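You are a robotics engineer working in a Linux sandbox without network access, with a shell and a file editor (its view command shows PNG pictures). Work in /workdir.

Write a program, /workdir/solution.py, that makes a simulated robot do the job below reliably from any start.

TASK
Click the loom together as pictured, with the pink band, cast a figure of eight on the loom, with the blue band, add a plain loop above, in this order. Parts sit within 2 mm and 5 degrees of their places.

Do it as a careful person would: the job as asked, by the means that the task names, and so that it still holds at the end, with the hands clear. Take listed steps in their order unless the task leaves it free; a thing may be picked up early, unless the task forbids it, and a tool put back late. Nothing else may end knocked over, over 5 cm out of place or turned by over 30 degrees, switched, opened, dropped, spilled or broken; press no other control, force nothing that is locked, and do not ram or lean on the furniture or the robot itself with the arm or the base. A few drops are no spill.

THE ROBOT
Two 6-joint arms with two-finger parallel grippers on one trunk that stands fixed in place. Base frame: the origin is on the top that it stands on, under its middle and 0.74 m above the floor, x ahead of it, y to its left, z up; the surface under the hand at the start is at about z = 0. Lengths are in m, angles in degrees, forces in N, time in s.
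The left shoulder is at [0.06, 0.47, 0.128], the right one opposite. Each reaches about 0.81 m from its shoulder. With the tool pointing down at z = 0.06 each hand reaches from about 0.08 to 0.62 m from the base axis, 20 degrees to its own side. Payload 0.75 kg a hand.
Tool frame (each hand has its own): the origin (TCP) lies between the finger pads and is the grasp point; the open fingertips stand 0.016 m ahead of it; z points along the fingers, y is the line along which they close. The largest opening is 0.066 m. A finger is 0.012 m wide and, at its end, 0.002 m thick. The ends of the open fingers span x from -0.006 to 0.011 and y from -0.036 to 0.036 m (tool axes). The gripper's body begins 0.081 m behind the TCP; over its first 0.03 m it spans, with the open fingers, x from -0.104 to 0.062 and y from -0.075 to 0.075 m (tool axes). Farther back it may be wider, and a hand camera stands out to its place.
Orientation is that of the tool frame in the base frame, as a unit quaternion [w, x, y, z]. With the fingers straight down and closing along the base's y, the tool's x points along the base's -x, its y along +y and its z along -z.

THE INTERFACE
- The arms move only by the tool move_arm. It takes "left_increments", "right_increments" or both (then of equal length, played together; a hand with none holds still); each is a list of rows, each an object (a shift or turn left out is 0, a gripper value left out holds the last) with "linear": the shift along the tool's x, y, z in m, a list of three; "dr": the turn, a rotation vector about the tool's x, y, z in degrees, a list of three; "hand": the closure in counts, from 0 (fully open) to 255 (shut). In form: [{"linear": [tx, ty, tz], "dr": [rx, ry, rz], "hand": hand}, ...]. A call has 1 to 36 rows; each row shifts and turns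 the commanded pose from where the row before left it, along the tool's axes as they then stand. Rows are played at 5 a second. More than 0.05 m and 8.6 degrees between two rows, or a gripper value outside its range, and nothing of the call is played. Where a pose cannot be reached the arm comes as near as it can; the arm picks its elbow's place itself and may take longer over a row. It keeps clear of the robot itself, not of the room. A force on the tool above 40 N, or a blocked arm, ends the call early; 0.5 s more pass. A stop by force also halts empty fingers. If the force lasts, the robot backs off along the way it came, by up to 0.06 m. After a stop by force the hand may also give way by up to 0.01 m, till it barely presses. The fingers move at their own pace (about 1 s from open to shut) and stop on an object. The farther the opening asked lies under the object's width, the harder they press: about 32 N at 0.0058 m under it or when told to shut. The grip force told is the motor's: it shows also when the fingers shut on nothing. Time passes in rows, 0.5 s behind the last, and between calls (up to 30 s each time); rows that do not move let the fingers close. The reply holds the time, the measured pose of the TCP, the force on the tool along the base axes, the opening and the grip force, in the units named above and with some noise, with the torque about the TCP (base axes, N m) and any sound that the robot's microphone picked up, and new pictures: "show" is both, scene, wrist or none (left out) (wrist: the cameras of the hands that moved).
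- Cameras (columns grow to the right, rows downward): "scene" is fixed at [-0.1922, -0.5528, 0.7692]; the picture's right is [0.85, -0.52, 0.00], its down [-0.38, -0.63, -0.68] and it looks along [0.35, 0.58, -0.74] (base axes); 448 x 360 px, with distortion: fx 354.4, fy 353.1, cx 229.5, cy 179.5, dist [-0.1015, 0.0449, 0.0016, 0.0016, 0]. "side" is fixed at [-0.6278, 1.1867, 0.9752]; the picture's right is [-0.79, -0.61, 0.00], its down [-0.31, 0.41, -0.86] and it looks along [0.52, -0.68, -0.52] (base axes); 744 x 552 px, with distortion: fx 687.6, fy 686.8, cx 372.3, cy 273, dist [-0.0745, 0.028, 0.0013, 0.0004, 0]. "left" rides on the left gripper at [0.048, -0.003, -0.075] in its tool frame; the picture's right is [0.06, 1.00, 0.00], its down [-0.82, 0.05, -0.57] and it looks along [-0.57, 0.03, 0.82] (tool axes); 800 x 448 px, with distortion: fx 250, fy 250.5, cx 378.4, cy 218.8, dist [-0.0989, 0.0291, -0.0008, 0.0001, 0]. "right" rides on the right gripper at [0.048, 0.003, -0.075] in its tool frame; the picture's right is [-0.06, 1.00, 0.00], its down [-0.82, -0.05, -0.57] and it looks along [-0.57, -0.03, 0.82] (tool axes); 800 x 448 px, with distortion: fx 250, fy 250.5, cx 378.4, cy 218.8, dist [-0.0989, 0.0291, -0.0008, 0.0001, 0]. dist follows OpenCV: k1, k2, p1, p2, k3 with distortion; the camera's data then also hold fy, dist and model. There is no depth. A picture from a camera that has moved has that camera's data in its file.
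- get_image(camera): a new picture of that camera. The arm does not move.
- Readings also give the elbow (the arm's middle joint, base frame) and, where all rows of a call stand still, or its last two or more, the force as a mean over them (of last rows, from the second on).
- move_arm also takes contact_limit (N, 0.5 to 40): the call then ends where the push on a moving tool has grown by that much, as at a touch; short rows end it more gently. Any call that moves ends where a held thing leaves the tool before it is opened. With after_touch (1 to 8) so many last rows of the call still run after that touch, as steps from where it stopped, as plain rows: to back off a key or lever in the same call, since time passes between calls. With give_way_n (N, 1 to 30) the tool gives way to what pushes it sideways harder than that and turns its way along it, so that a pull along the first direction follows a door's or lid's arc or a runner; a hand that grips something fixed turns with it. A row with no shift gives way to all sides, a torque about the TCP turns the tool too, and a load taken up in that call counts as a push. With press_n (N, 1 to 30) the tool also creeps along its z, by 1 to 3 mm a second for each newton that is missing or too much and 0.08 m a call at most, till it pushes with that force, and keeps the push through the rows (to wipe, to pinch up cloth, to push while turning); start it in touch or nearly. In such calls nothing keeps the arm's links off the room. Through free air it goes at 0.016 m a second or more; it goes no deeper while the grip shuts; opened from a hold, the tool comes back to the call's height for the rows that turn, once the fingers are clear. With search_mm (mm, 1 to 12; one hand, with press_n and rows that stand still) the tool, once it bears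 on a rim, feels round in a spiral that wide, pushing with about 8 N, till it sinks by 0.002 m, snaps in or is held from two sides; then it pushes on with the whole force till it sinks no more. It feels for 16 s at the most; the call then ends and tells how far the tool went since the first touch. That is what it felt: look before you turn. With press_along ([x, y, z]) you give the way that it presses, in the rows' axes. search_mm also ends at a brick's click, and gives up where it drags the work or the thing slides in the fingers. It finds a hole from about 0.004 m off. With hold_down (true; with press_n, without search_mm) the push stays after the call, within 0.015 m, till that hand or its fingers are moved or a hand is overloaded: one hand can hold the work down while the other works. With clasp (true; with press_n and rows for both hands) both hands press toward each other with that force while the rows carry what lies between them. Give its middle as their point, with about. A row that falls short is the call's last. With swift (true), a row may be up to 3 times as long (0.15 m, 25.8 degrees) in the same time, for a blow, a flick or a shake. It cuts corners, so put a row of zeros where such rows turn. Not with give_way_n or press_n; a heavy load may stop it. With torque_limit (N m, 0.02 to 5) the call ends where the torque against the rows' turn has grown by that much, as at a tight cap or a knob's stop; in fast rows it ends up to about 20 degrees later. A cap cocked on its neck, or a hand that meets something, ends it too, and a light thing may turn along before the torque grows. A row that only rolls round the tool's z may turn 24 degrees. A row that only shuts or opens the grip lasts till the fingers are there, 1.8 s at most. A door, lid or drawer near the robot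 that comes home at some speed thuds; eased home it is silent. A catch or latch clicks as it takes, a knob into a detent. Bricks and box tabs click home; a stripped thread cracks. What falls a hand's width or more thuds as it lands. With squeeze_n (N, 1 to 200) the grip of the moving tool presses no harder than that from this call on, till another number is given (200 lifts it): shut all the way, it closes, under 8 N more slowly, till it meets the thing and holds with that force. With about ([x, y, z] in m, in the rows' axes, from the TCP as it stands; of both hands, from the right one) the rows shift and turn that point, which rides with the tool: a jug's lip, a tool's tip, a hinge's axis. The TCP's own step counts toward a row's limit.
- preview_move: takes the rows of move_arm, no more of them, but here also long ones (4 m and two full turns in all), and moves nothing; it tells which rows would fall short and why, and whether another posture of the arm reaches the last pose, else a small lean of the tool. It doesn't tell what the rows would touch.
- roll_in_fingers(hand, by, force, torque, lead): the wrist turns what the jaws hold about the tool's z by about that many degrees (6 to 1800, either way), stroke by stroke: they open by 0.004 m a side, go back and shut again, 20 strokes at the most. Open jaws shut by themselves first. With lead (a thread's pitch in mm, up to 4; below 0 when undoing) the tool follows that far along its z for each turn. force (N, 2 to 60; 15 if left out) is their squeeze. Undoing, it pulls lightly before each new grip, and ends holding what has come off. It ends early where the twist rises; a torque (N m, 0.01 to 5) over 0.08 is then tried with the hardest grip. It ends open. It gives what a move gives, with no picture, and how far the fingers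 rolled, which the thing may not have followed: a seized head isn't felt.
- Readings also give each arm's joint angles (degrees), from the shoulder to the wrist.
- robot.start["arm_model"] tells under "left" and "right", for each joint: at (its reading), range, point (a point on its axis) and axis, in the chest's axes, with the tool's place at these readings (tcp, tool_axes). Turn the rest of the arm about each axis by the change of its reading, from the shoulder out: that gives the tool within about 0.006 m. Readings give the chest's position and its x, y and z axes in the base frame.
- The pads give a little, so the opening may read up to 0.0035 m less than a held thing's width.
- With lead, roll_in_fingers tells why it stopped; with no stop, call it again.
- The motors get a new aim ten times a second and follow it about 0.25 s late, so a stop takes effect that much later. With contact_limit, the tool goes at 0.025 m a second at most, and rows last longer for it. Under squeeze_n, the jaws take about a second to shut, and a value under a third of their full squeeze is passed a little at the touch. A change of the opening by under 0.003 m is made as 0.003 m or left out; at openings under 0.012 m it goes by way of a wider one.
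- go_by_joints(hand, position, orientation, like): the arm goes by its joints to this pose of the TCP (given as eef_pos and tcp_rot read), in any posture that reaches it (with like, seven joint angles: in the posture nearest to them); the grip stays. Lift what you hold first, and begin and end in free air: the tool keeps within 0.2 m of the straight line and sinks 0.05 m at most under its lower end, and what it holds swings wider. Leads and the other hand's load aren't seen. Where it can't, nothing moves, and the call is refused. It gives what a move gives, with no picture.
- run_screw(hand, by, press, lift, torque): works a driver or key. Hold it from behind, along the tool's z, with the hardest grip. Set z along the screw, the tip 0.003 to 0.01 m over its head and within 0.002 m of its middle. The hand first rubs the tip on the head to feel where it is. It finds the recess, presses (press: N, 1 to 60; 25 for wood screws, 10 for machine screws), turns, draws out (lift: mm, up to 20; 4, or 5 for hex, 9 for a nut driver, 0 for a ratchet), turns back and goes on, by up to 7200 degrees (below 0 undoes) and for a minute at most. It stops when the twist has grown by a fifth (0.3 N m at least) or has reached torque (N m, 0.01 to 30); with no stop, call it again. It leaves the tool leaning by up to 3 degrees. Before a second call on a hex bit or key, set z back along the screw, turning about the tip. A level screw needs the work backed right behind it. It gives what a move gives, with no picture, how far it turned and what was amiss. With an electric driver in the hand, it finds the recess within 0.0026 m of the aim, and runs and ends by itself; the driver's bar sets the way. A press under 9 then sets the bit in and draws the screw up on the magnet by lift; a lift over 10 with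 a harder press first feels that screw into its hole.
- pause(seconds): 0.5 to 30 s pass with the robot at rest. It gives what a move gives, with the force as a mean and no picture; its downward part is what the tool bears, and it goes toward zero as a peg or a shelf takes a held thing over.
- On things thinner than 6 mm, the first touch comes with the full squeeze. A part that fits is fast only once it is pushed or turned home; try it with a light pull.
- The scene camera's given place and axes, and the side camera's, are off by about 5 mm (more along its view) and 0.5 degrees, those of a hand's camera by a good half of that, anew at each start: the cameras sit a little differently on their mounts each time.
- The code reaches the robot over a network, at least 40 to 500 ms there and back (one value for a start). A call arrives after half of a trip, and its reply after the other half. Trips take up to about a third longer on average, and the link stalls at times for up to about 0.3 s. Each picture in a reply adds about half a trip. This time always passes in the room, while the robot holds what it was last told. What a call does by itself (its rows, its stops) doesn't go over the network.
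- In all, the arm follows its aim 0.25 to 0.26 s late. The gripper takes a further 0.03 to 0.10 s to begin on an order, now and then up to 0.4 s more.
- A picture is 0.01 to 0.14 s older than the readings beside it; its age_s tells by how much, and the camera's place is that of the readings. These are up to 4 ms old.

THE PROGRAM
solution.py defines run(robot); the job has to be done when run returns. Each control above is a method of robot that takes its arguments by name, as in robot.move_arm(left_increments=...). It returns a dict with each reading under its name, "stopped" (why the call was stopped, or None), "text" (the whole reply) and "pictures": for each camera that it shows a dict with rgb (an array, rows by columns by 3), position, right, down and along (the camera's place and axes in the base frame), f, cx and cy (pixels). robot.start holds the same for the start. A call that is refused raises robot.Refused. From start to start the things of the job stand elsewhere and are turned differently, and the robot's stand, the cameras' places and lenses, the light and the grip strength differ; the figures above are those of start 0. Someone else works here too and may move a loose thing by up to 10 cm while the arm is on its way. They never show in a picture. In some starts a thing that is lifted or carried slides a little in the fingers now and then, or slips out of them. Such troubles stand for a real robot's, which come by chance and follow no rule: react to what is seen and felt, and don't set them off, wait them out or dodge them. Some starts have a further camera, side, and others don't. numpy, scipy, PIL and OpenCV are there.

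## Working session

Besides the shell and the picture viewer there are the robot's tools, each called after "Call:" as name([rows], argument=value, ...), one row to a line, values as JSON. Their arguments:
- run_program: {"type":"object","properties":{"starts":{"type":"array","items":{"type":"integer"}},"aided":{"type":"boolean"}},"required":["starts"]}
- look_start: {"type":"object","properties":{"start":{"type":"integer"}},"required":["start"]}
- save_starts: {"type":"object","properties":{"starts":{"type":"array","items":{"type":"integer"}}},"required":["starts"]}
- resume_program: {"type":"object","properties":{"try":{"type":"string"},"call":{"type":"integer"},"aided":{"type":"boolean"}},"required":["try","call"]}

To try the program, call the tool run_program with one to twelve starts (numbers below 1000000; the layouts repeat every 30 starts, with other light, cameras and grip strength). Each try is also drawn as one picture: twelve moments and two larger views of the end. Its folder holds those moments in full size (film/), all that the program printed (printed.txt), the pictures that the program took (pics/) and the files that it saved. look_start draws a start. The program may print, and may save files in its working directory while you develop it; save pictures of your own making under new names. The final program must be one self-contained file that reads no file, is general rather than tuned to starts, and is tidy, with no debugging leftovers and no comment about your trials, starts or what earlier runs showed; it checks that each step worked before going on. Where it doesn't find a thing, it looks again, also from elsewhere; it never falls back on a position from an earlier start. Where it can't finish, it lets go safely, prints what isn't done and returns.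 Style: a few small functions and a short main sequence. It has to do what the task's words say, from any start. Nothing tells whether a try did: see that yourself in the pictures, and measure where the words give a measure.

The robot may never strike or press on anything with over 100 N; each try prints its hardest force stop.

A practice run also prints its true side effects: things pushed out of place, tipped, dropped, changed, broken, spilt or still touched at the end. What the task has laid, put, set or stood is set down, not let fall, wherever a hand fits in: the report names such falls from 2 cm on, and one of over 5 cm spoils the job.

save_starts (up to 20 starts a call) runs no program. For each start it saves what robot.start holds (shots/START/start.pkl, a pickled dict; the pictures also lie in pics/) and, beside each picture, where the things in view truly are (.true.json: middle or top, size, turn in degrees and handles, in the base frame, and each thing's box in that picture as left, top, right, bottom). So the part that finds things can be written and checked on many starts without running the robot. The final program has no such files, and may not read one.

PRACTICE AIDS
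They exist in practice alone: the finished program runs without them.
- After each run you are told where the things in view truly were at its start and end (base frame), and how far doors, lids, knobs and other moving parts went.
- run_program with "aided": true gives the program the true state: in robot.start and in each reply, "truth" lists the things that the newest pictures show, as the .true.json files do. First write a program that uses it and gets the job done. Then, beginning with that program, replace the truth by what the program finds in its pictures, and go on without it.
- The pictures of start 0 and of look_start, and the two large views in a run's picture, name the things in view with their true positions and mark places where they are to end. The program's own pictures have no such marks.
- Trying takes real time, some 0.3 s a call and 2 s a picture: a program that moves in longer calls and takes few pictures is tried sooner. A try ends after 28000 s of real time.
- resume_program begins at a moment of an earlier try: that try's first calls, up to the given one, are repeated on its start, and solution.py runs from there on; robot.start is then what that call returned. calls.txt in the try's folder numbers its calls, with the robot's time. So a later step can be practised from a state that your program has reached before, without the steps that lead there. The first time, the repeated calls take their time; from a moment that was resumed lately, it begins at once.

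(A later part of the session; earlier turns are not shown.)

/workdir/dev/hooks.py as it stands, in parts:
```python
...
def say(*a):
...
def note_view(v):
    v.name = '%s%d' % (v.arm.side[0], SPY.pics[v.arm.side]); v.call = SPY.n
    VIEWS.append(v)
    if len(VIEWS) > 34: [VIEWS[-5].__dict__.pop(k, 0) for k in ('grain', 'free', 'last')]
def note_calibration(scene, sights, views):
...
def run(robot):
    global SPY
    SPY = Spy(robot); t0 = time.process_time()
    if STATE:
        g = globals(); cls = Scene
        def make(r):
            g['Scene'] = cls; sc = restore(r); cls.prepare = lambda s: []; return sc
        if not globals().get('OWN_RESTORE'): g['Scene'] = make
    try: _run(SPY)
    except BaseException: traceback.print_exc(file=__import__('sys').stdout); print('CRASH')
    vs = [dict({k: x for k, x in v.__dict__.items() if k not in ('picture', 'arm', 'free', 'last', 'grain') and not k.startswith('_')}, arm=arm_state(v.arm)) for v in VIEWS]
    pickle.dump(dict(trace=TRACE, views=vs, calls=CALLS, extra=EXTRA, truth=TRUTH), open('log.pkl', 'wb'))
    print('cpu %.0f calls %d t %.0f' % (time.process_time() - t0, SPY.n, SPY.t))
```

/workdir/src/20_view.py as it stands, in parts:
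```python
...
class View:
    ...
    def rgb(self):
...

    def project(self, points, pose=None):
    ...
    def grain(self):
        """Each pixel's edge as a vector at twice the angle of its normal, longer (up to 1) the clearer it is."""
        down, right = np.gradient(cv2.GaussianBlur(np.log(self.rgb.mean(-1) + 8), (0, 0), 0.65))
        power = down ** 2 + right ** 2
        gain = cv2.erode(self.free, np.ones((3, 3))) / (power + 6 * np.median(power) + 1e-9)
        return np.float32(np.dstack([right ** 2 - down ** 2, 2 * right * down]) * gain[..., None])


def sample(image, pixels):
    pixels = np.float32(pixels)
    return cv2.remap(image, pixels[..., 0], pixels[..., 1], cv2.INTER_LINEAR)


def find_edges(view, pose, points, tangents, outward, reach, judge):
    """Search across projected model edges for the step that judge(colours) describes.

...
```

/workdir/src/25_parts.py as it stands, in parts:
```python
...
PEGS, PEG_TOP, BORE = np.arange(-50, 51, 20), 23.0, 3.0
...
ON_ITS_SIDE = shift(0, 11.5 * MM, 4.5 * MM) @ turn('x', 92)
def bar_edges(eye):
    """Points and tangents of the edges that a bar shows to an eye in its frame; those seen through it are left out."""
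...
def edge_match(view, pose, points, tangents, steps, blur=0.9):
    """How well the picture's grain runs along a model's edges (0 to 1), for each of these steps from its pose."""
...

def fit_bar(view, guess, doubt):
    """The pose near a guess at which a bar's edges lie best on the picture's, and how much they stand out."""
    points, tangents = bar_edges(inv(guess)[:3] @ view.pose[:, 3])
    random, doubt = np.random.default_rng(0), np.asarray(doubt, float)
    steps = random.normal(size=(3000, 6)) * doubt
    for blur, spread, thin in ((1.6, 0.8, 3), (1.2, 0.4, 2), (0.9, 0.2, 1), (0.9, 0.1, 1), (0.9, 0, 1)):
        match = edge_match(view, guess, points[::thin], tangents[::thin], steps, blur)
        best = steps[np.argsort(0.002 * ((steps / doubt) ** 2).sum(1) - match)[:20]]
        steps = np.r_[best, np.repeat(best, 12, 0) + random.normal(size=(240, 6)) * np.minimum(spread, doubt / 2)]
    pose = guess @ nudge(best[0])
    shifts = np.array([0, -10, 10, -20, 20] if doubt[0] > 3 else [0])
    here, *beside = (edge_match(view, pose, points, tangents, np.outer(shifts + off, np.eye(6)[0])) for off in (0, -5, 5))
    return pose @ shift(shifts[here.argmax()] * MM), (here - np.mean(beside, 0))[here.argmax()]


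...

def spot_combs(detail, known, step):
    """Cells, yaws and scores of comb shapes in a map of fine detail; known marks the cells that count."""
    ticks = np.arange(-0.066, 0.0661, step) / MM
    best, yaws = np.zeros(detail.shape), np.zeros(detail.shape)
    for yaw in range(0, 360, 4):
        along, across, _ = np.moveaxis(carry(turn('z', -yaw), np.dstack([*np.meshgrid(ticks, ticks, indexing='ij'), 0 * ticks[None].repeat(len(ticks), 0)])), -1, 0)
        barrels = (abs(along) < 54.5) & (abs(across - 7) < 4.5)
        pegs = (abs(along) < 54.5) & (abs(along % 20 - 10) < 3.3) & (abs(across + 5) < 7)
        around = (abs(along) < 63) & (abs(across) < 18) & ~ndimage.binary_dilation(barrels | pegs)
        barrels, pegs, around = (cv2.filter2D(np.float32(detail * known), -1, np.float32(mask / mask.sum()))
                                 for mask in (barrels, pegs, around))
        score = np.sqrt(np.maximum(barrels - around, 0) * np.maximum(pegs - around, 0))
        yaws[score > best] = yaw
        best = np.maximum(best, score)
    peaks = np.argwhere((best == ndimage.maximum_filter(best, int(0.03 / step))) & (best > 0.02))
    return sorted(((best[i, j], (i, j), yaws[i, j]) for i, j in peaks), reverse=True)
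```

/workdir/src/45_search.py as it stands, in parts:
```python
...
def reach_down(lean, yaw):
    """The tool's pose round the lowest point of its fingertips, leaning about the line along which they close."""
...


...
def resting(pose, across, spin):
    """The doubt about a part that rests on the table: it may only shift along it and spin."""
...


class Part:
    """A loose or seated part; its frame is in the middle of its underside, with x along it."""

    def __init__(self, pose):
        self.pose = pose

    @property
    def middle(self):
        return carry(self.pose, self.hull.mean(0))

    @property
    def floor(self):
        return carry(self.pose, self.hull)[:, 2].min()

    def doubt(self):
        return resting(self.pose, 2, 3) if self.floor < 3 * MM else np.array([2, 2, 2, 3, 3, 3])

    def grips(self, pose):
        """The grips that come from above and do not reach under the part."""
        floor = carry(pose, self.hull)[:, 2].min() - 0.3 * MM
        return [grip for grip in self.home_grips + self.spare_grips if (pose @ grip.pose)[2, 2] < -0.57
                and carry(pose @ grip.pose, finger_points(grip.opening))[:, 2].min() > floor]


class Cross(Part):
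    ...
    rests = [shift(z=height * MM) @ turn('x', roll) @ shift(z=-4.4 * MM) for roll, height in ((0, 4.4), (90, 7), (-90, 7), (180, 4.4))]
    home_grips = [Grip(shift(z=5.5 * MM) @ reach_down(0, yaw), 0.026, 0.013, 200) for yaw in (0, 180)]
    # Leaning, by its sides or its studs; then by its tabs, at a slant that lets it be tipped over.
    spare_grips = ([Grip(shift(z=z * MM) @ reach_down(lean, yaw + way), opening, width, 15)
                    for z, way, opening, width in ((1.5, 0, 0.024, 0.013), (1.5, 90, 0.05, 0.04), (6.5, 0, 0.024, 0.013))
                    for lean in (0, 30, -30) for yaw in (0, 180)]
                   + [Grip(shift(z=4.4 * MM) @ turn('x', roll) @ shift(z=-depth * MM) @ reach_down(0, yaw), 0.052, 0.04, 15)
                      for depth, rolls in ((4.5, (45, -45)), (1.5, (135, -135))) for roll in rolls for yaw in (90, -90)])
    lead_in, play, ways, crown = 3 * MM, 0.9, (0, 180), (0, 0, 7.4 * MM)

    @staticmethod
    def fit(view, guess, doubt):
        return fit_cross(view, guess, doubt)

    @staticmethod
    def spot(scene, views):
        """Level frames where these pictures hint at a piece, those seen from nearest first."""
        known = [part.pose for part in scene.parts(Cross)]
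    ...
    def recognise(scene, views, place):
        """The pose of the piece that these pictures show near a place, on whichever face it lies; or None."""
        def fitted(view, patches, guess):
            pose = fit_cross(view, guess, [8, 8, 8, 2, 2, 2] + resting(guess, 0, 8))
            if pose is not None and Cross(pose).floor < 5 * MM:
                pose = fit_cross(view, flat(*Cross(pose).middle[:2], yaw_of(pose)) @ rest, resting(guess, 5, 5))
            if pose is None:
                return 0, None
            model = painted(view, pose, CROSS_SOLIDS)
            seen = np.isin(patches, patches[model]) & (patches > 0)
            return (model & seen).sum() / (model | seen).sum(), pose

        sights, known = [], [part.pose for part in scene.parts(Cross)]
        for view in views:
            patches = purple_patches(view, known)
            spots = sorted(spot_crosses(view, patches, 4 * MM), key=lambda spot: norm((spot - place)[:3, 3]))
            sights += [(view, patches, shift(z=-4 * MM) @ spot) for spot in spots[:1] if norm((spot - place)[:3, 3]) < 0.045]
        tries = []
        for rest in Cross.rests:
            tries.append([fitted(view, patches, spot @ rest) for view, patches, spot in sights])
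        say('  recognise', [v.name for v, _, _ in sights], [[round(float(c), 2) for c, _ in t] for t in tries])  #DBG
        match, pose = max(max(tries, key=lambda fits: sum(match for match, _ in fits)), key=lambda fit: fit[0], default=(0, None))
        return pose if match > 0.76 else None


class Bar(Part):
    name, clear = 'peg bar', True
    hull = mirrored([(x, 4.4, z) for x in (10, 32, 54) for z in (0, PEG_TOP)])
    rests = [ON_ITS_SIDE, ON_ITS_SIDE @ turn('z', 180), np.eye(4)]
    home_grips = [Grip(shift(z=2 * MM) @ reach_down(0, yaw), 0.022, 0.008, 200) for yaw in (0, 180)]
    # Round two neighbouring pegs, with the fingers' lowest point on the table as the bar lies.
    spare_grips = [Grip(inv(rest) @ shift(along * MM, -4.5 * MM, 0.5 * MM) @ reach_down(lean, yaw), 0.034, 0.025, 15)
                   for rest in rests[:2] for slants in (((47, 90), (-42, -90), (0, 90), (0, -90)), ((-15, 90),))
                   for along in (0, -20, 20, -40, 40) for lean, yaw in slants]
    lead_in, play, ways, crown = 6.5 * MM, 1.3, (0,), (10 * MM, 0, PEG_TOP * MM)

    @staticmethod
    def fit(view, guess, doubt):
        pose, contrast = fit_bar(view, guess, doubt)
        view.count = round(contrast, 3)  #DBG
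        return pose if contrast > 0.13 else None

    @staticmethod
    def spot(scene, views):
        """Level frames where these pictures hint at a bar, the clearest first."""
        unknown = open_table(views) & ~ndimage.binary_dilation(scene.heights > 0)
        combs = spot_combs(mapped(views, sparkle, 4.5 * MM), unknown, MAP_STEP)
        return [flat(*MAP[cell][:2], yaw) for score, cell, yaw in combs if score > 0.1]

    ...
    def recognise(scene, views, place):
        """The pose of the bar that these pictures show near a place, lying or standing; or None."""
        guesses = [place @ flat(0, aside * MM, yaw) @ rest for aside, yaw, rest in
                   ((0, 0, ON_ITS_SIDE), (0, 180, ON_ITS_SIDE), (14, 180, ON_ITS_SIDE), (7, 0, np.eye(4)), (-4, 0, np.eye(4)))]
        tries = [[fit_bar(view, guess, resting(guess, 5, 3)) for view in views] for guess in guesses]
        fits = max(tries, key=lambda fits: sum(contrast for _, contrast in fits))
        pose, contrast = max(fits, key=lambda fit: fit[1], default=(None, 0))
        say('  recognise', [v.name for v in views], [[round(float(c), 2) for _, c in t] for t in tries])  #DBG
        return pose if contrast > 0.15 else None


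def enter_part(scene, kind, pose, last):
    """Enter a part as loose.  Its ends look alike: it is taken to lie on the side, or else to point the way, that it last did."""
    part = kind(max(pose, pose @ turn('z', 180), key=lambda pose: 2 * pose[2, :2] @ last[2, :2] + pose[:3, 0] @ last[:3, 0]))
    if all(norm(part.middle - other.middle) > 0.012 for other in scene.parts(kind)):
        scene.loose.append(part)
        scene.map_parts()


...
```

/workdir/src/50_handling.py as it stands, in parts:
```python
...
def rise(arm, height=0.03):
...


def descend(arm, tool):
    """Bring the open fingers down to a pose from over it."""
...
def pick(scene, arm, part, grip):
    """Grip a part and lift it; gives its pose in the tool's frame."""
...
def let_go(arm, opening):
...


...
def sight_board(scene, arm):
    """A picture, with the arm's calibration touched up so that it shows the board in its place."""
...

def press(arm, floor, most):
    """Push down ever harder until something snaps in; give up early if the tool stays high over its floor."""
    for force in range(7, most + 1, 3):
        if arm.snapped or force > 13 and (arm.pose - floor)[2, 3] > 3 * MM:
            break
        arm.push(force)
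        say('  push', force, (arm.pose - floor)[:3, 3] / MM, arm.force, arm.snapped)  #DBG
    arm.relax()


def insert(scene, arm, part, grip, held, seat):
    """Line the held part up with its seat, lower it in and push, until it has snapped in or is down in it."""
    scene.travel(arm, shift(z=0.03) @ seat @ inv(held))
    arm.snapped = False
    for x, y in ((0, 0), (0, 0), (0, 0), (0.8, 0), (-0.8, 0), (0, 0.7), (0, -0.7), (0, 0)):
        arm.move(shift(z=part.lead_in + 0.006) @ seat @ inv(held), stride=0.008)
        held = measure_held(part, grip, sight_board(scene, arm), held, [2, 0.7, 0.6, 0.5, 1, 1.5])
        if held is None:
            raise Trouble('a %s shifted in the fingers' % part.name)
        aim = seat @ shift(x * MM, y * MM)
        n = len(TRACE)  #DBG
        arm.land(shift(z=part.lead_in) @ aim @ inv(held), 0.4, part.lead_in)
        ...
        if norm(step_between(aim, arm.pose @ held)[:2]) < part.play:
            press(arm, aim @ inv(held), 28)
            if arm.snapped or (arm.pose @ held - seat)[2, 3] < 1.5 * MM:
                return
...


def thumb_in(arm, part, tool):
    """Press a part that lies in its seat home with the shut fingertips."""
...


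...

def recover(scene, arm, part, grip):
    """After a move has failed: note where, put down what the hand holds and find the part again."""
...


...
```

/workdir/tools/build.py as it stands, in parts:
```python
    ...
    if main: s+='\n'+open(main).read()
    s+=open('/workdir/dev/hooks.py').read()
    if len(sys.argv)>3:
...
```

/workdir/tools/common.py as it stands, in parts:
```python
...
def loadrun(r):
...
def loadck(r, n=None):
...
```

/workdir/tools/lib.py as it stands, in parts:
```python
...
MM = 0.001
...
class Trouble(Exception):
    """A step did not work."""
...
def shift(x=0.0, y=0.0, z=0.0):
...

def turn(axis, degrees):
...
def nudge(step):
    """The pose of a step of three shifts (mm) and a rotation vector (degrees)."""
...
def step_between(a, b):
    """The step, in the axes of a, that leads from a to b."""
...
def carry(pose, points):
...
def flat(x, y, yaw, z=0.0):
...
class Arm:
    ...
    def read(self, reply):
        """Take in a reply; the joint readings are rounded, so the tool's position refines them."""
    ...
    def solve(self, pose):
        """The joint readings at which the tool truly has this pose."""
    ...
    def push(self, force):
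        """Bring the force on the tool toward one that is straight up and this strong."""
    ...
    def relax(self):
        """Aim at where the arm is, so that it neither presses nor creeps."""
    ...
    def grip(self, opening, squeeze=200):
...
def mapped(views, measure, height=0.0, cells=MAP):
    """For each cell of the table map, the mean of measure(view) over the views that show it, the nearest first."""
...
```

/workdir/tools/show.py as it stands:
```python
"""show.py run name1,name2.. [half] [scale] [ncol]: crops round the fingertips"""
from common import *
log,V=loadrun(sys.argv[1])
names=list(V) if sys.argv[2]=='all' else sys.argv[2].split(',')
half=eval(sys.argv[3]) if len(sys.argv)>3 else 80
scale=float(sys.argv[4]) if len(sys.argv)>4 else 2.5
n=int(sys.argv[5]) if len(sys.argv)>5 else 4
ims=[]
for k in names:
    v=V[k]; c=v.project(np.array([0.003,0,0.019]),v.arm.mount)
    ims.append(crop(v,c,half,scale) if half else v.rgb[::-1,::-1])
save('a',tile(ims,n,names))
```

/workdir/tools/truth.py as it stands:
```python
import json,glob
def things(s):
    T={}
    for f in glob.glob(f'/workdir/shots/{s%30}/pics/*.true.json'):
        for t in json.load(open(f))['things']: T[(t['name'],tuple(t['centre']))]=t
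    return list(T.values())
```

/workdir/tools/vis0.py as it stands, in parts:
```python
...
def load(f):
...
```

```bash
cd /workdir; cp -r src src_bak6; python - <<'E'
import re
p='src/25_parts.py'; s=open(p).read()
old=s[s.index("def fit_bar(view"):s.index("def spot_combs")]
new='''def peg_contrast(view, pose):
    """How much more fine detail a picture shows on a bar's pegs than between them (up to 1)."""
    stems = np.array([[[x + aside, 0, z] for aside in (-2, 0, 2) for z in np.linspace(13, PEG_TOP, 9)] for x in PEGS])
    pixels = [view.project(carry(pose, (stems + [off, 0, 0]) * MM)) for off in (0, -10, 10)]
    seen = np.min([sample(view.free, places).mean(1) for places in pixels], 0)
    on, before, behind = (sample(view.sparkle, places).mean(1) @ seen for places in pixels)
    between = (before + behind) / 2
    return (on - between) / (on + between + 0.1 * max(seen.sum(), 2))


def fit_bar(view, guess, doubt):
    """The pose near a guess at which a bar's edges lie best on the picture's, and how much they stand out."""
    points, tangents = bar_edges(inv(guess)[:3] @ view.pose[:, 3])
    random, doubt = np.random.default_rng(0), np.asarray(doubt, float)
    steps = random.normal(size=(3000, 6)) * doubt
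    for blur, spread, thin in ((1.6, 0.8, 3), (1.2, 0.4, 2), (0.9, 0.2, 1), (0.9, 0.1, 1), (0.9, 0, 1)):
        match = edge_match(view, guess, points[::thin], tangents[::thin], steps, blur)
        best = steps[np.argsort(0.002 * ((steps / doubt) ** 2).sum(1) - match)[:20]]
        steps = np.r_[best, np.repeat(best, 12, 0) + random.normal(size=(240, 6)) * np.minimum(spread, doubt / 2)]
    pose = guess @ nudge(best[0])
    shifts = np.array([0, -10, 10, -20, 20] if doubt[0] > 3 else [0])
    here, *beside = (edge_match(view, pose, points, tangents, np.outer(shifts + off, np.eye(6)[0])) for off in (0, -5, 5))
    best = np.argmax(here + [0.2 * peg_contrast(view, pose @ shift(along * MM)) for along in shifts])
    return pose @ shift(shifts[best] * MM), (here - np.mean(beside, 0))[best]


'''
s=s.replace(old,new); open(p,'w').write(s)
p='src/20_view.py'; s=open(p).read()
s=s.replace('''        return np.float32(np.dstack([right ** 2 - down ** 2, 2 * right * down]) * gain[..., None])
''','''        return np.float32(np.dstack([right ** 2 - down ** 2, 2 * right * down]) * gain[..., None])

    @cached_property
    def sparkle(self):
        """Fine detail, which gives a clear bar away on the plain table."""
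        grey = cv2.GaussianBlur(self.rgb.mean(-1), (0, 0), 0.7)
        plain = np.float32(cv2.medianBlur(np.uint8(grey), 7))
        detail = abs(grey - plain)
        return cv2.GaussianBlur(np.clip(20 * (detail - 2 * np.median(detail) - 0.5) / (plain + 20), 0, 1), (0, 0), 1)
''')
open(p,'w').write(s)
p='src/45_search.py'; s=open(p).read()
s=s.replace("mapped(views, sparkle, 4.5 * MM)","mapped(views, lambda view: view.sparkle, 4.5 * MM)")
old=s[s.index("        guesses = [place @ flat(0, aside * MM, yaw) @ rest"):s.index("def enter_part")]
new='''        def fitted(view, guess):
            pose, contrast = fit_bar(view, guess, resting(guess, 5, 3))
            return contrast + 0.3 * peg_contrast(view, pose), pose

        guesses = [place @ flat(0, aside * MM, yaw) @ rest for aside, yaw, rest in
                   ((0, 0, ON_ITS_SIDE), (0, 180, ON_ITS_SIDE), (14, 180, ON_ITS_SIDE), (7, 0, np.eye(4)), (-4, 0, np.eye(4)))]
        tries = [[fitted(view, guess) for view in views] for guess in guesses]
        say('  recognise', [v.name for v in views], [[round(float(c), 2) for c, _ in t] for t in tries])  #DBG
        return best_of(tries, 0.22)


'''
s=s.replace(old,new)
s=s.replace('''        tries = []
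        for rest in Cross.rests:
            tries.append([fitted(view, patches, spot @ rest) for view, patches, spot in sights])
''','''        tries = [[fitted(view, patches, spot @ rest) for view, patches, spot in sights] for rest in Cross.rests]
''')
s=s.replace('''        match, pose = max(max(tries, key=lambda fits: sum(match for match, _ in fits)), key=lambda fit: fit[0], default=(0, None))
        return pose if match > 0.76 else None
''','''        return best_of(tries, 0.76)
''')
s=s.replace('''class Part:
''','''def best_of(tries, least):
    """Of rows of scores and poses, one row for each way to lie, the best pose in the best row; None if it scores too little."""
    score, pose = max(max(tries, key=lambda fits: sum(score for score, _ in fits)), key=lambda fit: fit[0], default=(0, None))
    return pose if score > least else None


class Part:
''')
open(p,'w').write(s)
p='dev/hooks.py'; s=open(p).read()
s=s.replace("('grain', 'free', 'last')","('grain', 'free', 'last', 'sparkle')").replace("'last', 'grain')","'last', 'grain', 'sparkle')")
open(p,'w').write(s)
E
python tools/build.py lib; cd tools; cat > t85.py <<'E'
from common import *
import truth
D=pickle.load(open('/workdir/v/recog.pkl','rb'))
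S=[]; lib.say=lambda *a: S.append(a)
B={}
for o in D:
    t=o['truth']; run=o['run']
    if run not in B:
        tb=[x for x in truth.things(int(run.split('start')[1])) if x['name']=='loom board'][0]
        B[run]=loadck(run,0).board,flat(*tb['centre'][:2],0)
    p=Bar.recognise(None,o['views'],o['place'])
    sc=np.array(S[-1][2]); old=re=None
    for v in o['views']: [v.__dict__.pop(k,0) for k in ('grain','free','sparkle')]
    e=eo=None
    if p is not None and t is not None:
        F=B[run][1]@inv(B[run][0]); err=lambda p: (carry(F,Bar(p).middle)-t['centre'])@(F@p)[:3,0]/MM
        e=round(err(p),1)
        fo=max(o['fits'],key=lambda f:sum(c for _,c in f)); eo=round(err(max(fo,key=lambda f:f[1])[0]),1)
    s=sc.sum(1)
    if p is None or e is None or abs(e)>2.5 or abs(eo)>2.5 or s.argmax()>0 or sc[s.argmax()].max()<0.33: print(run,o['names'],'along err',e,'old',eo,s,sc[s.argmax()])
E
python t85.py
```

```text
046_start13 ['l15', 'l16'] along err None old None [0.01 0.04 0.01 0.   0.  ] [-0.    0.04]
046_start13 ['l23', 'l24'] along err None old None [0.13 0.1  0.03 0.02 0.05] [0.12 0.01]
046_start13 ['r15', 'r16'] along err None old None [0.04 0.11 0.13 0.11 0.06] [0.1  0.03]
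046_start13 ['l25'] along err None old None [0.02 0.06 0.02 0.01 0.07] [0.07]
046_start17 ['l18', 'l19'] along err -0.1 old 4.1 [0.7  0.23 0.22 0.38 0.33] [0.56 0.14]
046_start17 ['r35', 'r36'] along err 0.7 old 0.7 [0.17 0.35 0.36 0.93 0.91] [0.45 0.48]
046_start8 ['r15'] along err None old None [0.05 0.11 0.01 0.09 0.06] [0.11]
046_start9 ['l21', 'l22'] along err -40.0 old -30.0 [0.73 0.11 0.28 0.23 0.07] [0.36 0.37]
047_start16 ['l19', 'l20'] along err -0.0 old -4.0 [0.66 0.17 0.23 0.39 0.37] [0.44 0.22]
047_start16 ['l36', 'l37'] along err -0.8 old 6.0 [0.64 0.16 0.23 0.4  0.37] [0.45 0.19]
047_start16 ['l43', 'l44'] along err -0.2 old 6.4 [0.68 0.18 0.21 0.36 0.29] [0.45 0.23]
047_start16 ['l50', 'l51'] along err -0.6 old 6.4 [0.68 0.2  0.22 0.36 0.33] [0.47 0.21]
047_start16 ['l57'] along err None old None [0.04 0.03 0.02 0.06 0.06] [0.06]
047_start16 ['l58', 'l59'] along err -0.6 old 6.3 [0.62 0.17 0.23 0.39 0.38] [0.44 0.18]
047_start16 ['l65', 'l66'] along err -0.7 old 6.0 [0.72 0.25 0.25 0.38 0.35] [0.49 0.23]
047_start16 ['l78'] along err None old None [0.1  0.07 0.03 0.03 0.03] [0.1]
047_start16 ['l79', 'l80'] along err -0.6 old 6.2 [0.68 0.16 0.21 0.36 0.35] [0.46 0.22]
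047_start16 ['l86', 'l87'] along err -0.8 old 24.4 [0.66 0.21 0.2  0.34 0.2 ] [0.46 0.2 ]
```

```bash
cd /workdir; sed -i 's/shifts = np.array(\[0, -10, 10, -20, 20\] if doubt\[0\] > 3 else \[0\])/shifts = np.arange(-40, 41, 10) if doubt[0] > 3 else np.zeros(1)/' src/25_parts.py; python tools/build.py lib; cd tools; cat > t86.py <<'E'
from common import *
log,V=loadrun('047_start15')
last=None
for n,tt in log['truth']:
    for t in tt:
        if t['name']=='peg bar' and norm(np.array(t['centre'][:2])-[0.12,-0.06])<0.06:
            s=(t['centre'],t['yaw'],t['tilt'])
            if s!=last: print(n,s); last=s
print([(k,v.call) for k,v in V.items() if k in ('l32','l33','l34')])
print(loadck('047_start15',0).board[:2,3])
import truth; print([x['centre'] for x in truth.things(15) if x['name']=='loom board'])
E
python t86.py; grep -n 'hint' ../runs/047_start15/dbg.txt | head -9; python show.py 047_start15 l32,l33,l34 0 1 2
```

```text
1 ([0.123, -0.062, 0.004], -85.0, 92)
718 ([0.123, -0.063, 0.004], -85.0, 92)
719 ([0.124, -0.063, 0.005], -85.0, 90)
723 ([0.124, -0.067, 0.004], -85.0, 92)
725 ([0.124, -0.067, 0.005], -85.0, 90)
949 ([0.124, -0.066, 0.024], -85.0, 90)
950 ([0.124, -0.067, 0.03], -85.0, 90)
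952 ([0.111, -0.059, 0.095], 104.0, 86)
953 ([0.108, -0.06, 0.031], 92.0, 87)
954 ([0.108, -0.06, 0.03], 92.0, 87)
955 ([0.108, -0.059, 0.011], 90.0, 87)
956 ([0.108, -0.059, 0.008], 90.0, 87)
957 ([0.109, -0.059, 0.005], 90.0, 87)
958 ([0.109, -0.059, 0.005], 90.0, 88)
960 ([0.109, -0.059, 0.005], 90.0, 90)
1006 ([0.109, -0.059, 0.027], 90.0, 90)
1008 ([0.092, -0.06, 0.093], -125.0, 8)
1009 ([0.065, -0.044, 0.005], -108.0, 90)
1130 ([0.066, -0.044, 0.005], -108.0, 90)
1137 ([0.065, -0.045, 0.004], -107.0, 92)
1138 ([0.065, -0.044, 0.024], -107.0, 92)
1139 ([0.065, -0.044, 0.029], -106.0, 92)
1140 ([0.065, -0.045, 0.029], -106.0, 92)
1141 ([0.178, -0.056, 0.091], 116.0, 93)
1142 ([0.113, -0.104, 0.025], 93.0, 89)
1143 ([0.113, -0.105, 0.025], 92.0, 89)
1144 ([0.112, -0.11, 0.012], 92.0, 89)
1145 ([0.112, -0.109, 0.008], 93.0, 89)
1146 ([0.112, -0.11, 0.007], 93.0, 89)
1147 ([0.112, -0.11, 0.006], 93.0, 89)
1148 ([0.112, -0.11, 0.005], 93.0, 89)
1149 ([0.112, -0.109, 0.005], 93.0, 90)
1151 ([0.112, -0.109, 0.004], 93.0, 92)
1153 ([0.112, -0.109, 0.005], 93.0, 90)
1154 ([0.112, -0.109, 0.004], 93.0, 92)
1190 ([0.112, -0.109, 0.004], 93.0, 91)
1191 ([0.112, -0.109, 0.005], 93.0, 90)
1194 ([0.112, -0.109, 0.005], 92.0, 90)
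1195 ([0.112, -0.108, 0.004], 93.0, 92)
1196 ([0.112, -0.108, 0.026], 93.0, 92)
1198 ([0.118, -0.112, 0.116], 117.0, 2)
1199 ([0.111, -0.106, 0.038], 120.0, 1)
1201 ([0.11, -0.108, 0.02], 121.0, 2)
1202 ([0.111, -0.109, 0.015], 121.0, 2)
1203 ([0.111, -0.11, 0.012], 121.0, 2)
1206 ([0.11, -0.108, 0.012], 122.0, 2)
1207 ([0.111, -0.108, 0.011], 121.0, 0)
1223 ([0.109, -0.109, 0.011], 121.0, 0)
1224 ([0.109, -0.111, 0.034], 121.0, 1)
1226 ([0.167, -0.039, 0.055], 90.0, 0)
1227 ([0.169, -0.038, 0.038], 90.0, 1)
1228 ([0.17, -0.038, 0.038], 90.0, 1)
1229 ([0.169, -0.04, 0.035], 89.0, 1)
1230 ([0.169, -0.04, 0.033], 90.0, 1)
1232 ([0.169, -0.041, 0.029], 90.0, 1)
1234 ([0.169, -0.04, 0.029], 90.0, 1)
1236 ([0.168, -0.04, 0.027], 90.0, 1)
1238 ([0.168, -0.04, 0.026], 90.0, 0)
[('l32', 702), ('l33', 708), ('l34', 713)]
[0.19 0.02]
[[0.185, 0.02, 0.009]]
4:  hint [ 140.13 -164.61] 102 (array([ 140.33, -165.51,    4.4 ]), 101, array([ 0., -0.,  1.]))
6:  hint [ 218.07 -315.96] 90 (array([ 218.12, -316.39,    4.4 ]), 90, array([0., 0., 1.]))
8:  hint [  76.19 -177.94] 175 (array([  77.55, -177.71,    4.4 ]), 175, array([0., 0., 1.]))
10:  hint [ 278.84 -197.84] -139 (array([ 280.33, -196.52,    4.4 ]), -141, array([0., 0., 1.]))
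13:  hint [126. -64.] -84 (array([124.65, -62.65,   4.06]), -85, array([-0.  ,  1.  , -0.03]))
15:  hint [268. 194.] -92 (array([271.98, 193.93,   4.23]), -93, array([-0.  ,  1.  , -0.03]))
17:  hint [ 26. 166.] -12 (array([ 28.57, 167.69,   4.17]), -11, array([ 0.  ,  1.  , -0.03]))
19:  hint [252. 402.] 136 (array([252.  , 402.53,   4.08]), 135, array([-0.  ,  1.  , -0.03]))
153:  hint [126. -68.] -84 (array([125.46, -67.48,   4.08]), -86, array([-0.  ,  1.  , -0.03]))
```

View /workdir/v/a.png

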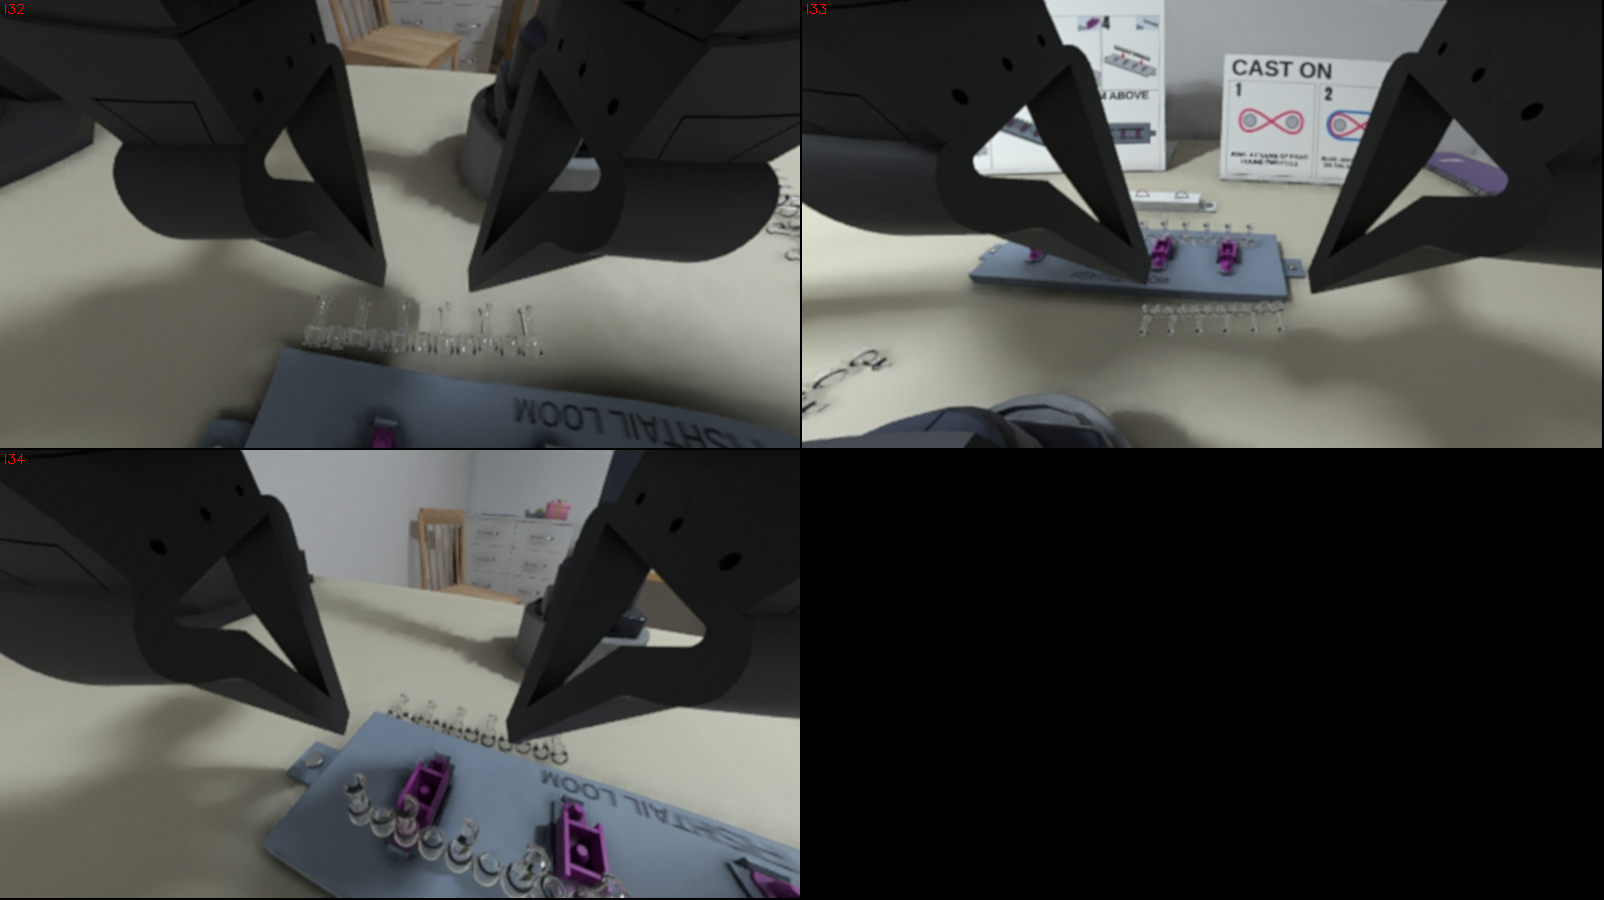

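```bash
cd /workdir/tools; cat > t87.py <<'E'
from common import *
import re,truth
out=[]; rng=np.random.default_rng(1)
for d in sorted(glob.glob('/workdir/runs/04[6-7]_*')):
    run=os.path.basename(d)
    L=open(d+'/dbg.txt').read().split('\n'); log,V=loadrun(run)
    tb=[x for x in truth.things(int(run.split('start')[1])) if x['name']=='loom board'][0]
    F=loadck(run,0).board@inv(flat(*tb['centre'][:2],0))
    for i,l in enumerate(L):
        m=re.match(r"  located (\w+) (-?0\.\d+)",l)
        if not m: continue
        v=V[m[1]]; tcp=(v.pose@inv(v.arm.mount))[:3,3]
        T=[t for n,tt in log['truth'] if abs(n-v.call)<1 for t in tt if t['name']=='peg bar']
        if not T: continue
        t=min(T,key=lambda t:norm(carry(F,t['centre'])[:2]-tcp[:2]))
        if norm(carry(F,t['centre'])[:2]-tcp[:2])>0.06: continue
        st=t['centre'][2]>0.008
        G=[F@flat(*t['centre'][:2],t['yaw'])@r for r in ([np.eye(4)] if st else Bar.rests[:2]+[turn('z',180)@ON_ITS_SIDE])]
        g=max(G,key=lambda g:peg_contrast(v,g))
        g0=g@nudge(resting(g,1.2,1)*rng.normal(size=6))
        p,c=fit_bar(v,g0,resting(g,2,3)); e=step_between(g,p)
        wrong=[]
        for dx,dy in ((10,0),(5,6),(0,-12),(35,0)):
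            gw=turn('z',0)@shift(*(g[:3,0]*dx+np.cross([0,0,1],g[:3,0])*dy)*MM)@g
            pw,cw=fit_bar(v,gw,resting(g,2,3)); wrong.append((cw,peg_contrast(v,pw),norm(step_between(g,pw)[:3])))
        out.append((run,m[1],st,c,peg_contrast(v,p),e,np.array(wrong)))
        [v.__dict__.pop(k,0) for k in ('grain','free','sparkle')]
pickle.dump(out,open('/workdir/v/loc.pkl','wb'))
out.sort(key=lambda o:o[3])
for o in out[:34]: print(o[0],o[1],'up' if o[2] else 'ly','%.2f %.2f'%o[3:5],o[5][[0,1 if o[2] else 2,5 if o[2] else 4]])
print(len(out))
for st in (0,1): print(st,np.percentile([o[4] for o in out if o[2]==st],[0,5,25,50,75]), np.std([o[5] for o in out if o[2]==st and o[3]>0.15],0))
W=np.array([o[6] for o in out])
for k in range(4):
    w=W[:,k][W[:,k,2]>4]; print(k,len(w),'c',np.percentile(w[:,0],[50,90,100]),'peg',np.percentile(w[:,1],[50,90,100]))
E
timeout 570 python t87.py
```

```text
047_start2 l41 ly 0.03 0.14 [ 0.85 -0.74 -4.38]
047_start15 l49 ly 0.04 0.39 [-4.68  0.69 -0.17]
046_start11 r30 ly 0.04 0.53 [-1.08  0.16 -0.96]
047_start15 r35 ly 0.05 0.49 [-0.33  0.47  0.38]
046_start21 l29 ly 0.06 0.21 [ 0.73  0.14 -0.42]
046_start8 l25 ly 0.06 0.21 [ 0.25 -1.88  0.56]
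047_start16 l38 ly 0.06 0.42 [ 2.5 -1.7 -0.1]
046_start9 l69 ly 0.06 0.28 [ 0.5   0.86 -1.3 ]
047_start15 r42 ly 0.07 -0.15 [ 6.05 -2.98 -0.53]
047_start15 l37 ly 0.07 0.33 [-0.01  0.76 -0.57]
046_start9 l60 ly 0.07 0.65 [-0.34  0.12 -0.1 ]
046_start9 l53 ly 0.07 0.65 [-0.04 -0.15 -0.11]
046_start21 l57 ly 0.08 0.35 [ 0.19 -1.    0.95]
046_start9 l44 ly 0.08 0.66 [0.22 1.28 0.25]
047_start15 l32 ly 0.08 0.63 [-0.82 -1.34  0.51]
046_start8 r51 ly 0.08 0.81 [-0.26 -0.48 -0.78]
047_start7 r37 ly 0.08 0.27 [-0.34  0.5   0.44]
046_start5 l39 ly 0.08 0.27 [ 0.89  0.9  -0.49]
047_start10 l49 ly 0.08 0.62 [-1.54  1.18 -0.21]
047_start10 l34 ly 0.08 0.27 [ 0.76  0.88 -0.04]
046_start8 r45 ly 0.09 0.67 [ 0.09  0.73 -0.24]
046_start0 l37 ly 0.09 0.43 [-0.37 -0.32 -0.24]
047_start4 l40 ly 0.09 0.64 [-0.48  1.44 -0.24]
047_start15 r49 ly 0.09 0.48 [ 0.16  0.56 -0.34]
046_start0 l28 ly 0.09 0.35 [ 0.53 -0.78  0.13]
047_start2 l31 ly 0.09 -0.06 [-5.51 -0.07 -1.76]
047_start4 r29 ly 0.09 0.44 [-0.41  0.34 -0.5 ]
046_start21 l41 ly 0.10 0.72 [0.31 0.55 0.2 ]
047_start16 l33 ly 0.10 0.40 [-0.81 -1.85  0.43]
047_start2 l54 ly 0.10 0.56 [-1.08  0.75  0.46]
046_start6 l41 ly 0.10 0.76 [0.27 1.35 0.57]
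047_start10 l41 ly 0.10 0.22 [ 0.81 -0.62 -1.1 ]
046_start17 l24 ly 0.10 0.57 [-0.51 -0.85  0.14]
047_start15 l45 ly 0.10 0.61 [-0.    0.69 -0.17]
183
0 [-0.15  0.21  0.47  0.69  0.75] [0.89 0.02 1.13 0.02 0.48 0.02]
1 [0.01 0.04 0.09 0.12 0.15] [1.22 0.47 0.02 0.02 0.02 0.48]
0 183 c [0.15 0.3  0.37] peg [-0.42 -0.05  0.31]
1 31 c [0.08 0.28 0.29] peg [-0.26  0.17  0.39]
2 172 c [0.04 0.15 0.23] peg [0.03 0.61 0.8 ]
3 183 c [0.21 0.31 0.39] peg [0.23 0.7  0.81]
```

```bash
cd /workdir; python - <<'E'
p='src/25_parts.py'; s=open(p).read()
s=s.replace('''    """The pose near a guess at which a bar's edges lie best on the picture's, and how much they stand out."""''','''    """How much a bar stands out near a guess, and the pose at which its edges lie best on the picture's."""''')
old=s[s.index("    best = np.argmax(here + [0.2"):s.index("def spot_combs")]
s=s.replace(old,'''    pegs = np.array([0.22 * peg_contrast(view, pose @ shift(along * MM)) for along in shifts])
    best = np.argmax(here + pegs)
    return (here - np.mean(beside, 0) + pegs)[best], pose @ shift(shifts[best] * MM)


''')
open(p,'w').write(s)
p='src/45_search.py'; s=open(p).read()
s=s.replace('''        def fitted(view, guess):
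            pose, contrast = fit_bar(view, guess, resting(guess, 5, 3))
            return contrast + 0.3 * peg_contrast(view, pose), pose

''','').replace("tries = [[fitted(view, guess) for view in views] for guess in guesses]","tries = [[fit_bar(view, guess, resting(guess, 5, 3)) for view in views] for guess in guesses]").replace("best_of(tries, 0.22)","best_of(tries, 0.2)")
s=s.replace("pose, contrast = fit_bar(view, guess, doubt)","contrast, pose = fit_bar(view, guess, doubt)").replace("contrast > 0.13","contrast > 0.14")
open(p,'w').write(s)
E
python tools/build.py lib; cd tools; sed -i 's/<0.33: print/<0.29: print/' t85.py; timeout 570 python t85.py
```

```text
046_start13 ['l15', 'l16'] along err None old None [0.02 0.03 0.01 0.   0.  ] [0.   0.03]
046_start13 ['l23', 'l24'] along err None old None [0.1  0.08 0.04 0.01 0.04] [0.09 0.01]
046_start13 ['r15', 'r16'] along err None old None [0.05 0.09 0.12 0.14 0.06] [0.13 0.01]
046_start13 ['l25'] along err None old None [0.02 0.06 0.02 0.01 0.07] [0.07]
046_start17 ['l18', 'l19'] along err -0.1 old 4.1 [0.6  0.21 0.22 0.34 0.29] [0.49 0.11]
046_start17 ['r35', 'r36'] along err 0.7 old 0.7 [0.19 0.31 0.31 0.82 0.79] [0.4  0.42]
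046_start8 ['r15'] along err None old None [0.06 0.1  0.01 0.08 0.06] [0.1]
046_start9 ['l21', 'l22'] along err -20.0 old -30.0 [0.66 0.11 0.27 0.22 0.07] [0.32 0.34]
047_start16 ['l19', 'l20'] along err -0.0 old -4.0 [0.55 0.15 0.23 0.38 0.36] [0.38 0.17]
047_start16 ['l36', 'l37'] along err -0.8 old 6.0 [0.55 0.15 0.24 0.38 0.37] [0.39 0.16]
047_start16 ['l43', 'l44'] along err -0.2 old 6.4 [0.57 0.17 0.21 0.35 0.28] [0.39 0.18]
047_start16 ['l50', 'l51'] along err -0.6 old 6.4 [0.57 0.19 0.22 0.35 0.32] [0.4  0.17]
047_start16 ['l57'] along err None old None [0.04 0.04 0.03 0.04 0.02] [0.04]
047_start16 ['l58', 'l59'] along err -0.6 old 6.3 [0.52 0.17 0.23 0.38 0.36] [0.37 0.15]
047_start16 ['l65', 'l66'] along err -0.7 old 6.0 [0.6  0.24 0.25 0.37 0.34] [0.42 0.18]
047_start16 ['l78'] along err None old None [0.08 0.06 0.04 0.04 0.02] [0.08]
047_start16 ['l79', 'l80'] along err -0.6 old 6.2 [0.57 0.13 0.22 0.35 0.33] [0.39 0.18]
047_start16 ['l86', 'l87'] along err -0.8 old 24.4 [0.56 0.13 0.2  0.34 0.22] [0.4  0.16]
```

```bash
cd /workdir; sed -i 's/np.arange(-40, 41, 10) if doubt/np.arange(-60, 61, 10) if doubt/' src/25_parts.py; python - <<'E'
p='src/45_search.py'; s=open(p).read()
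s=s.replace("    lead_in, play, ways, crown = 3 * MM, 0.9, (0, 180), (0, 0, 7.4 * MM)\n","    lead_in, play, ways = 3 * MM, 0.9, (0, 180)\n    crown, crown_width = (0, 0, 8.85 * MM), 0.016\n")
s=s.replace("    lead_in, play, ways, crown = 6.5 * MM, 1.3, (0,), (10 * MM, 0, PEG_TOP * MM)\n","    lead_in, play, ways = 6.5 * MM, 1.3, (0,)\n    crown, crown_width = (10 * MM, 0, PEG_TOP * MM), 0.0\n")
open(p,'w').write(s)
p='src/50_handling.py'; s=open(p).read()
old=s[s.index("def press(arm"):s.index("def insert(")]
s=s.replace(old,'''def press(arm, floor):
    """Push down ever harder until something snaps in; give up early if the tool stays high over its floor or slides past it."""
    with suppress(Trouble):
        for force in range(7, 38, 3):
            if arm.snapped or force > 13 and not -2 * MM < (arm.pose - floor)[2, 3] < 3 * MM:
                break
            arm.push(force)
            say('  push', force, (arm.pose - floor)[:3, 3] / MM, arm.force, arm.snapped)  #DBG
    arm.relax()


''')
s=s.replace("press(arm, aim @ inv(held), 28)","press(arm, aim @ inv(held))")
old=s[s.index("def thumb_in("):s.index("def recover(")]
s=s.replace(old,'''def thumb_in(arm, part):
    """Press a part that lies in its seat home with the fingertips, which stand aslant on its rims."""
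    floors = [part.pose @ shift(*part.crown) @ reach_down(0, yaw) for yaw in (45, 135, 225, 315)]
    floor = min(floors, key=lambda pose: norm(arm.solve(pose) - arm.joints))
    arm.grip(part.crown_width)
    descend(arm, shift(z=1.5 * MM) @ floor)
    press(arm, floor)
    rise(arm, 0.02)


def click_in(scene, arm, part, grip, held, seat):
    """Put the held part in its seat, anew if need be; it is in once it was heard to snap and is not seen elsewhere."""
    for _ in range(3):
        insert(scene, arm, part, grip, held, seat)
        let_go(arm, grip.opening)
        pose = part.fit(sight_board(scene, arm), seat, [1, 1, 1, 0.5, 0.5, 1])
        say('  seated', arm.snapped, VIEWS[-1].name, VIEWS[-1].count, None if pose is None else step_between(seat, pose))  #DBG
        part.pose, miss = seat, 0 if pose is None else norm(step_between(seat, pose)[:2])
        if not arm.snapped and pose is not None and miss < 1.5:
            thumb_in(arm, part)
        if arm.snapped and miss < 3:
            scene.loose.remove(part)
            scene.seated.append(part)
            return
        held = pick(scene, arm, part, grip)
    raise Trouble('a %s did not snap in' % part.name)


''')
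open(p,'w').write(s)
E
grep -h 'TROUBLE' runs/04[3-7]_*/printed.txt | sed 's/TROUBLE [0-9]* //; s/w=.*//; s/row [0-9]*/row/; s/; the comm.*//' | sort | uniq -c | sort -rn
cd tools; cat > t88.py <<'E'
from common import *
import re,truth
for d in sorted(glob.glob('/workdir/runs/04[1-7]_*')):
    run=os.path.basename(d)
    try: L=open(d+'/dbg.txt').read().split('\n'); log=pickle.load(open(d+'/log.pkl','rb'))
    except: continue
    tb=[x for x in truth.things(int(run.split('start')[1])) if x['name']=='loom board'][0]
    for i,l in enumerate(L):
        m=re.match(r'TROUBLE (\d+) (.*(left the tool|slipped).*)',l)
        if m:
            n=int(m[1]); j=max(k for k in range(i) if re.match(r'(peg bar|cross piece) \d|pink|blue',L[k]))
            C=log['calls']; 
            if n>len(C): continue
            g=max(k for k in range(n) if 'squeeze_n' in C[k][1])
            print(run,n,L[j][:22],'calls after grip',n-g-1,'dt %.1f'%(C[n-1][2]['t']-C[g][2]['t']),re.findall(r'\[(.*?)\]',l)[0],'board',tb['centre'][:2],[x[:110] for x in L[i:i+14] if 'hint' in x][:1])
E
python t88.py; cat ../runs/04[3-7]_*/dbg.txt | grep -c gripped
```

```text
     11 a peg bar was missed 
      9 the left arm was stopped (stopped in row (left hand): the held thing left the tool
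      4 a cross piece was missed 
      3 a cross piece was not where it had been 
      2 the right arm was stopped (stopped in row (right hand): the held thing left the tool
      1 a peg bar was not where it had been 
      1 a cross piece did not snap in 
041_start17 1116 cross piece 1 right [  calls after grip 4 dt 8.4 139.63 -49.42  47.81 board [0.135, -0.08] ['  hint [ 218.55 -256.97] -141 None']
041_start4 216 cross piece 1 left [38 calls after grip 0 dt 0.0 387.43  47.91  27.03 board [0.235, 0.02] ['  hint [391.99  53.86] 102 (array([391.58,  49.17,   4.34]), 105, array([0., 0., 1.]))']
046_start13 286 cross piece 1 left [18 calls after grip 1 dt 1.0 191.45  63.43  35.55 board [0.285, 0.02] ['  hint [186.54  67.94] 87 (array([186.18,  61.24,   4.4 ]), 87, array([-0., -0.,  1.]))']
046_start13 777 peg bar 2 left [219.92 calls after grip 4 dt 6.2 212.4   59.28  15.25 board [0.285, 0.02] []
046_start17 432 peg bar 1 left [130.39 calls after grip 3 dt 4.2 145.57 246.04  64.89 board [0.135, -0.08] ['  hint [144. 262.] 24 (array([143.55, 260.11,   4.05]), 22, array([-0.  ,  1.  , -0.03]))']
046_start17 709 peg bar 2 left [273.8  calls after grip 4 dt 12.1 219.61 -10.89  48.14 board [0.135, -0.08] ['  hint [198. -18.] 88 (array([193.44, -16.21,  11.49]), 90, array([-0.,  0.,  1.]))']
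046_start21 947 peg bar 2 left [219.79 calls after grip 3 dt 6.2 214.2   66.05  15.75 board [0.285, 0.07] ['  hint [198.  84.] -88 (array([200.58,  83.94,   4.18]), -89, array([-0.  ,  1.  , -0.03]))']
046_start3 639 peg bar 2 left [342.03 calls after grip 1 dt 2.4 362.99 181.    42.39 board [0.285, -0.13] ['  hint [374. 186.] 92 (array([374.42, 183.29,   4.08]), 92, array([ 0.  ,  1.  , -0.03]))']
046_start6 414 cross piece 2 right [  calls after grip 1 dt 1.1   72.14 -328.67   21.43 board [0.235, 0.02] ['  hint [  72.16 -321.59] 133 (array([  73.51, -323.3 ,    4.4 ]), 138, array([0., 0., 1.]))']
046_start6 579 peg bar 2 left [262.77 calls after grip 3 dt 4.4 223.86 330.92 103.14 board [0.235, 0.02] ['  hint [266. 320.] 104 (array([265.7 , 321.95,   4.09]), 103, array([-0.  ,  1.  , -0.03]))']
046_start9 1049 peg bar 2 left [219.81 calls after grip 3 dt 5.9 209.38  56.91  15.52 board [0.285, 0.07] ['  hint [208.  70.] -100 (array([209.  ,  69.96,   4.14]), -100, array([ 0.  ,  1.  , -0.03]))']
047_start12 486 peg bar 2 left [422.42 calls after grip 3 dt 4.9 384.9  278.54 102.75 board [0.285, -0.03] ['  hint [296. 252.] 80 (array([295.13, 252.97,   4.14]), 80, array([ 0.  ,  1.  , -0.03]))']
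047_start15 1009 peg bar 2 right [100.4 calls after grip 4 dt 10.5 104.29 -65.28  49.34 board [0.185, 0.02] ['  hint [ 68. -46.] -108 (array([ 82.59, -48.41,   4.07]), 72, array([ 0.  ,  1.  , -0.03]))']
283
```

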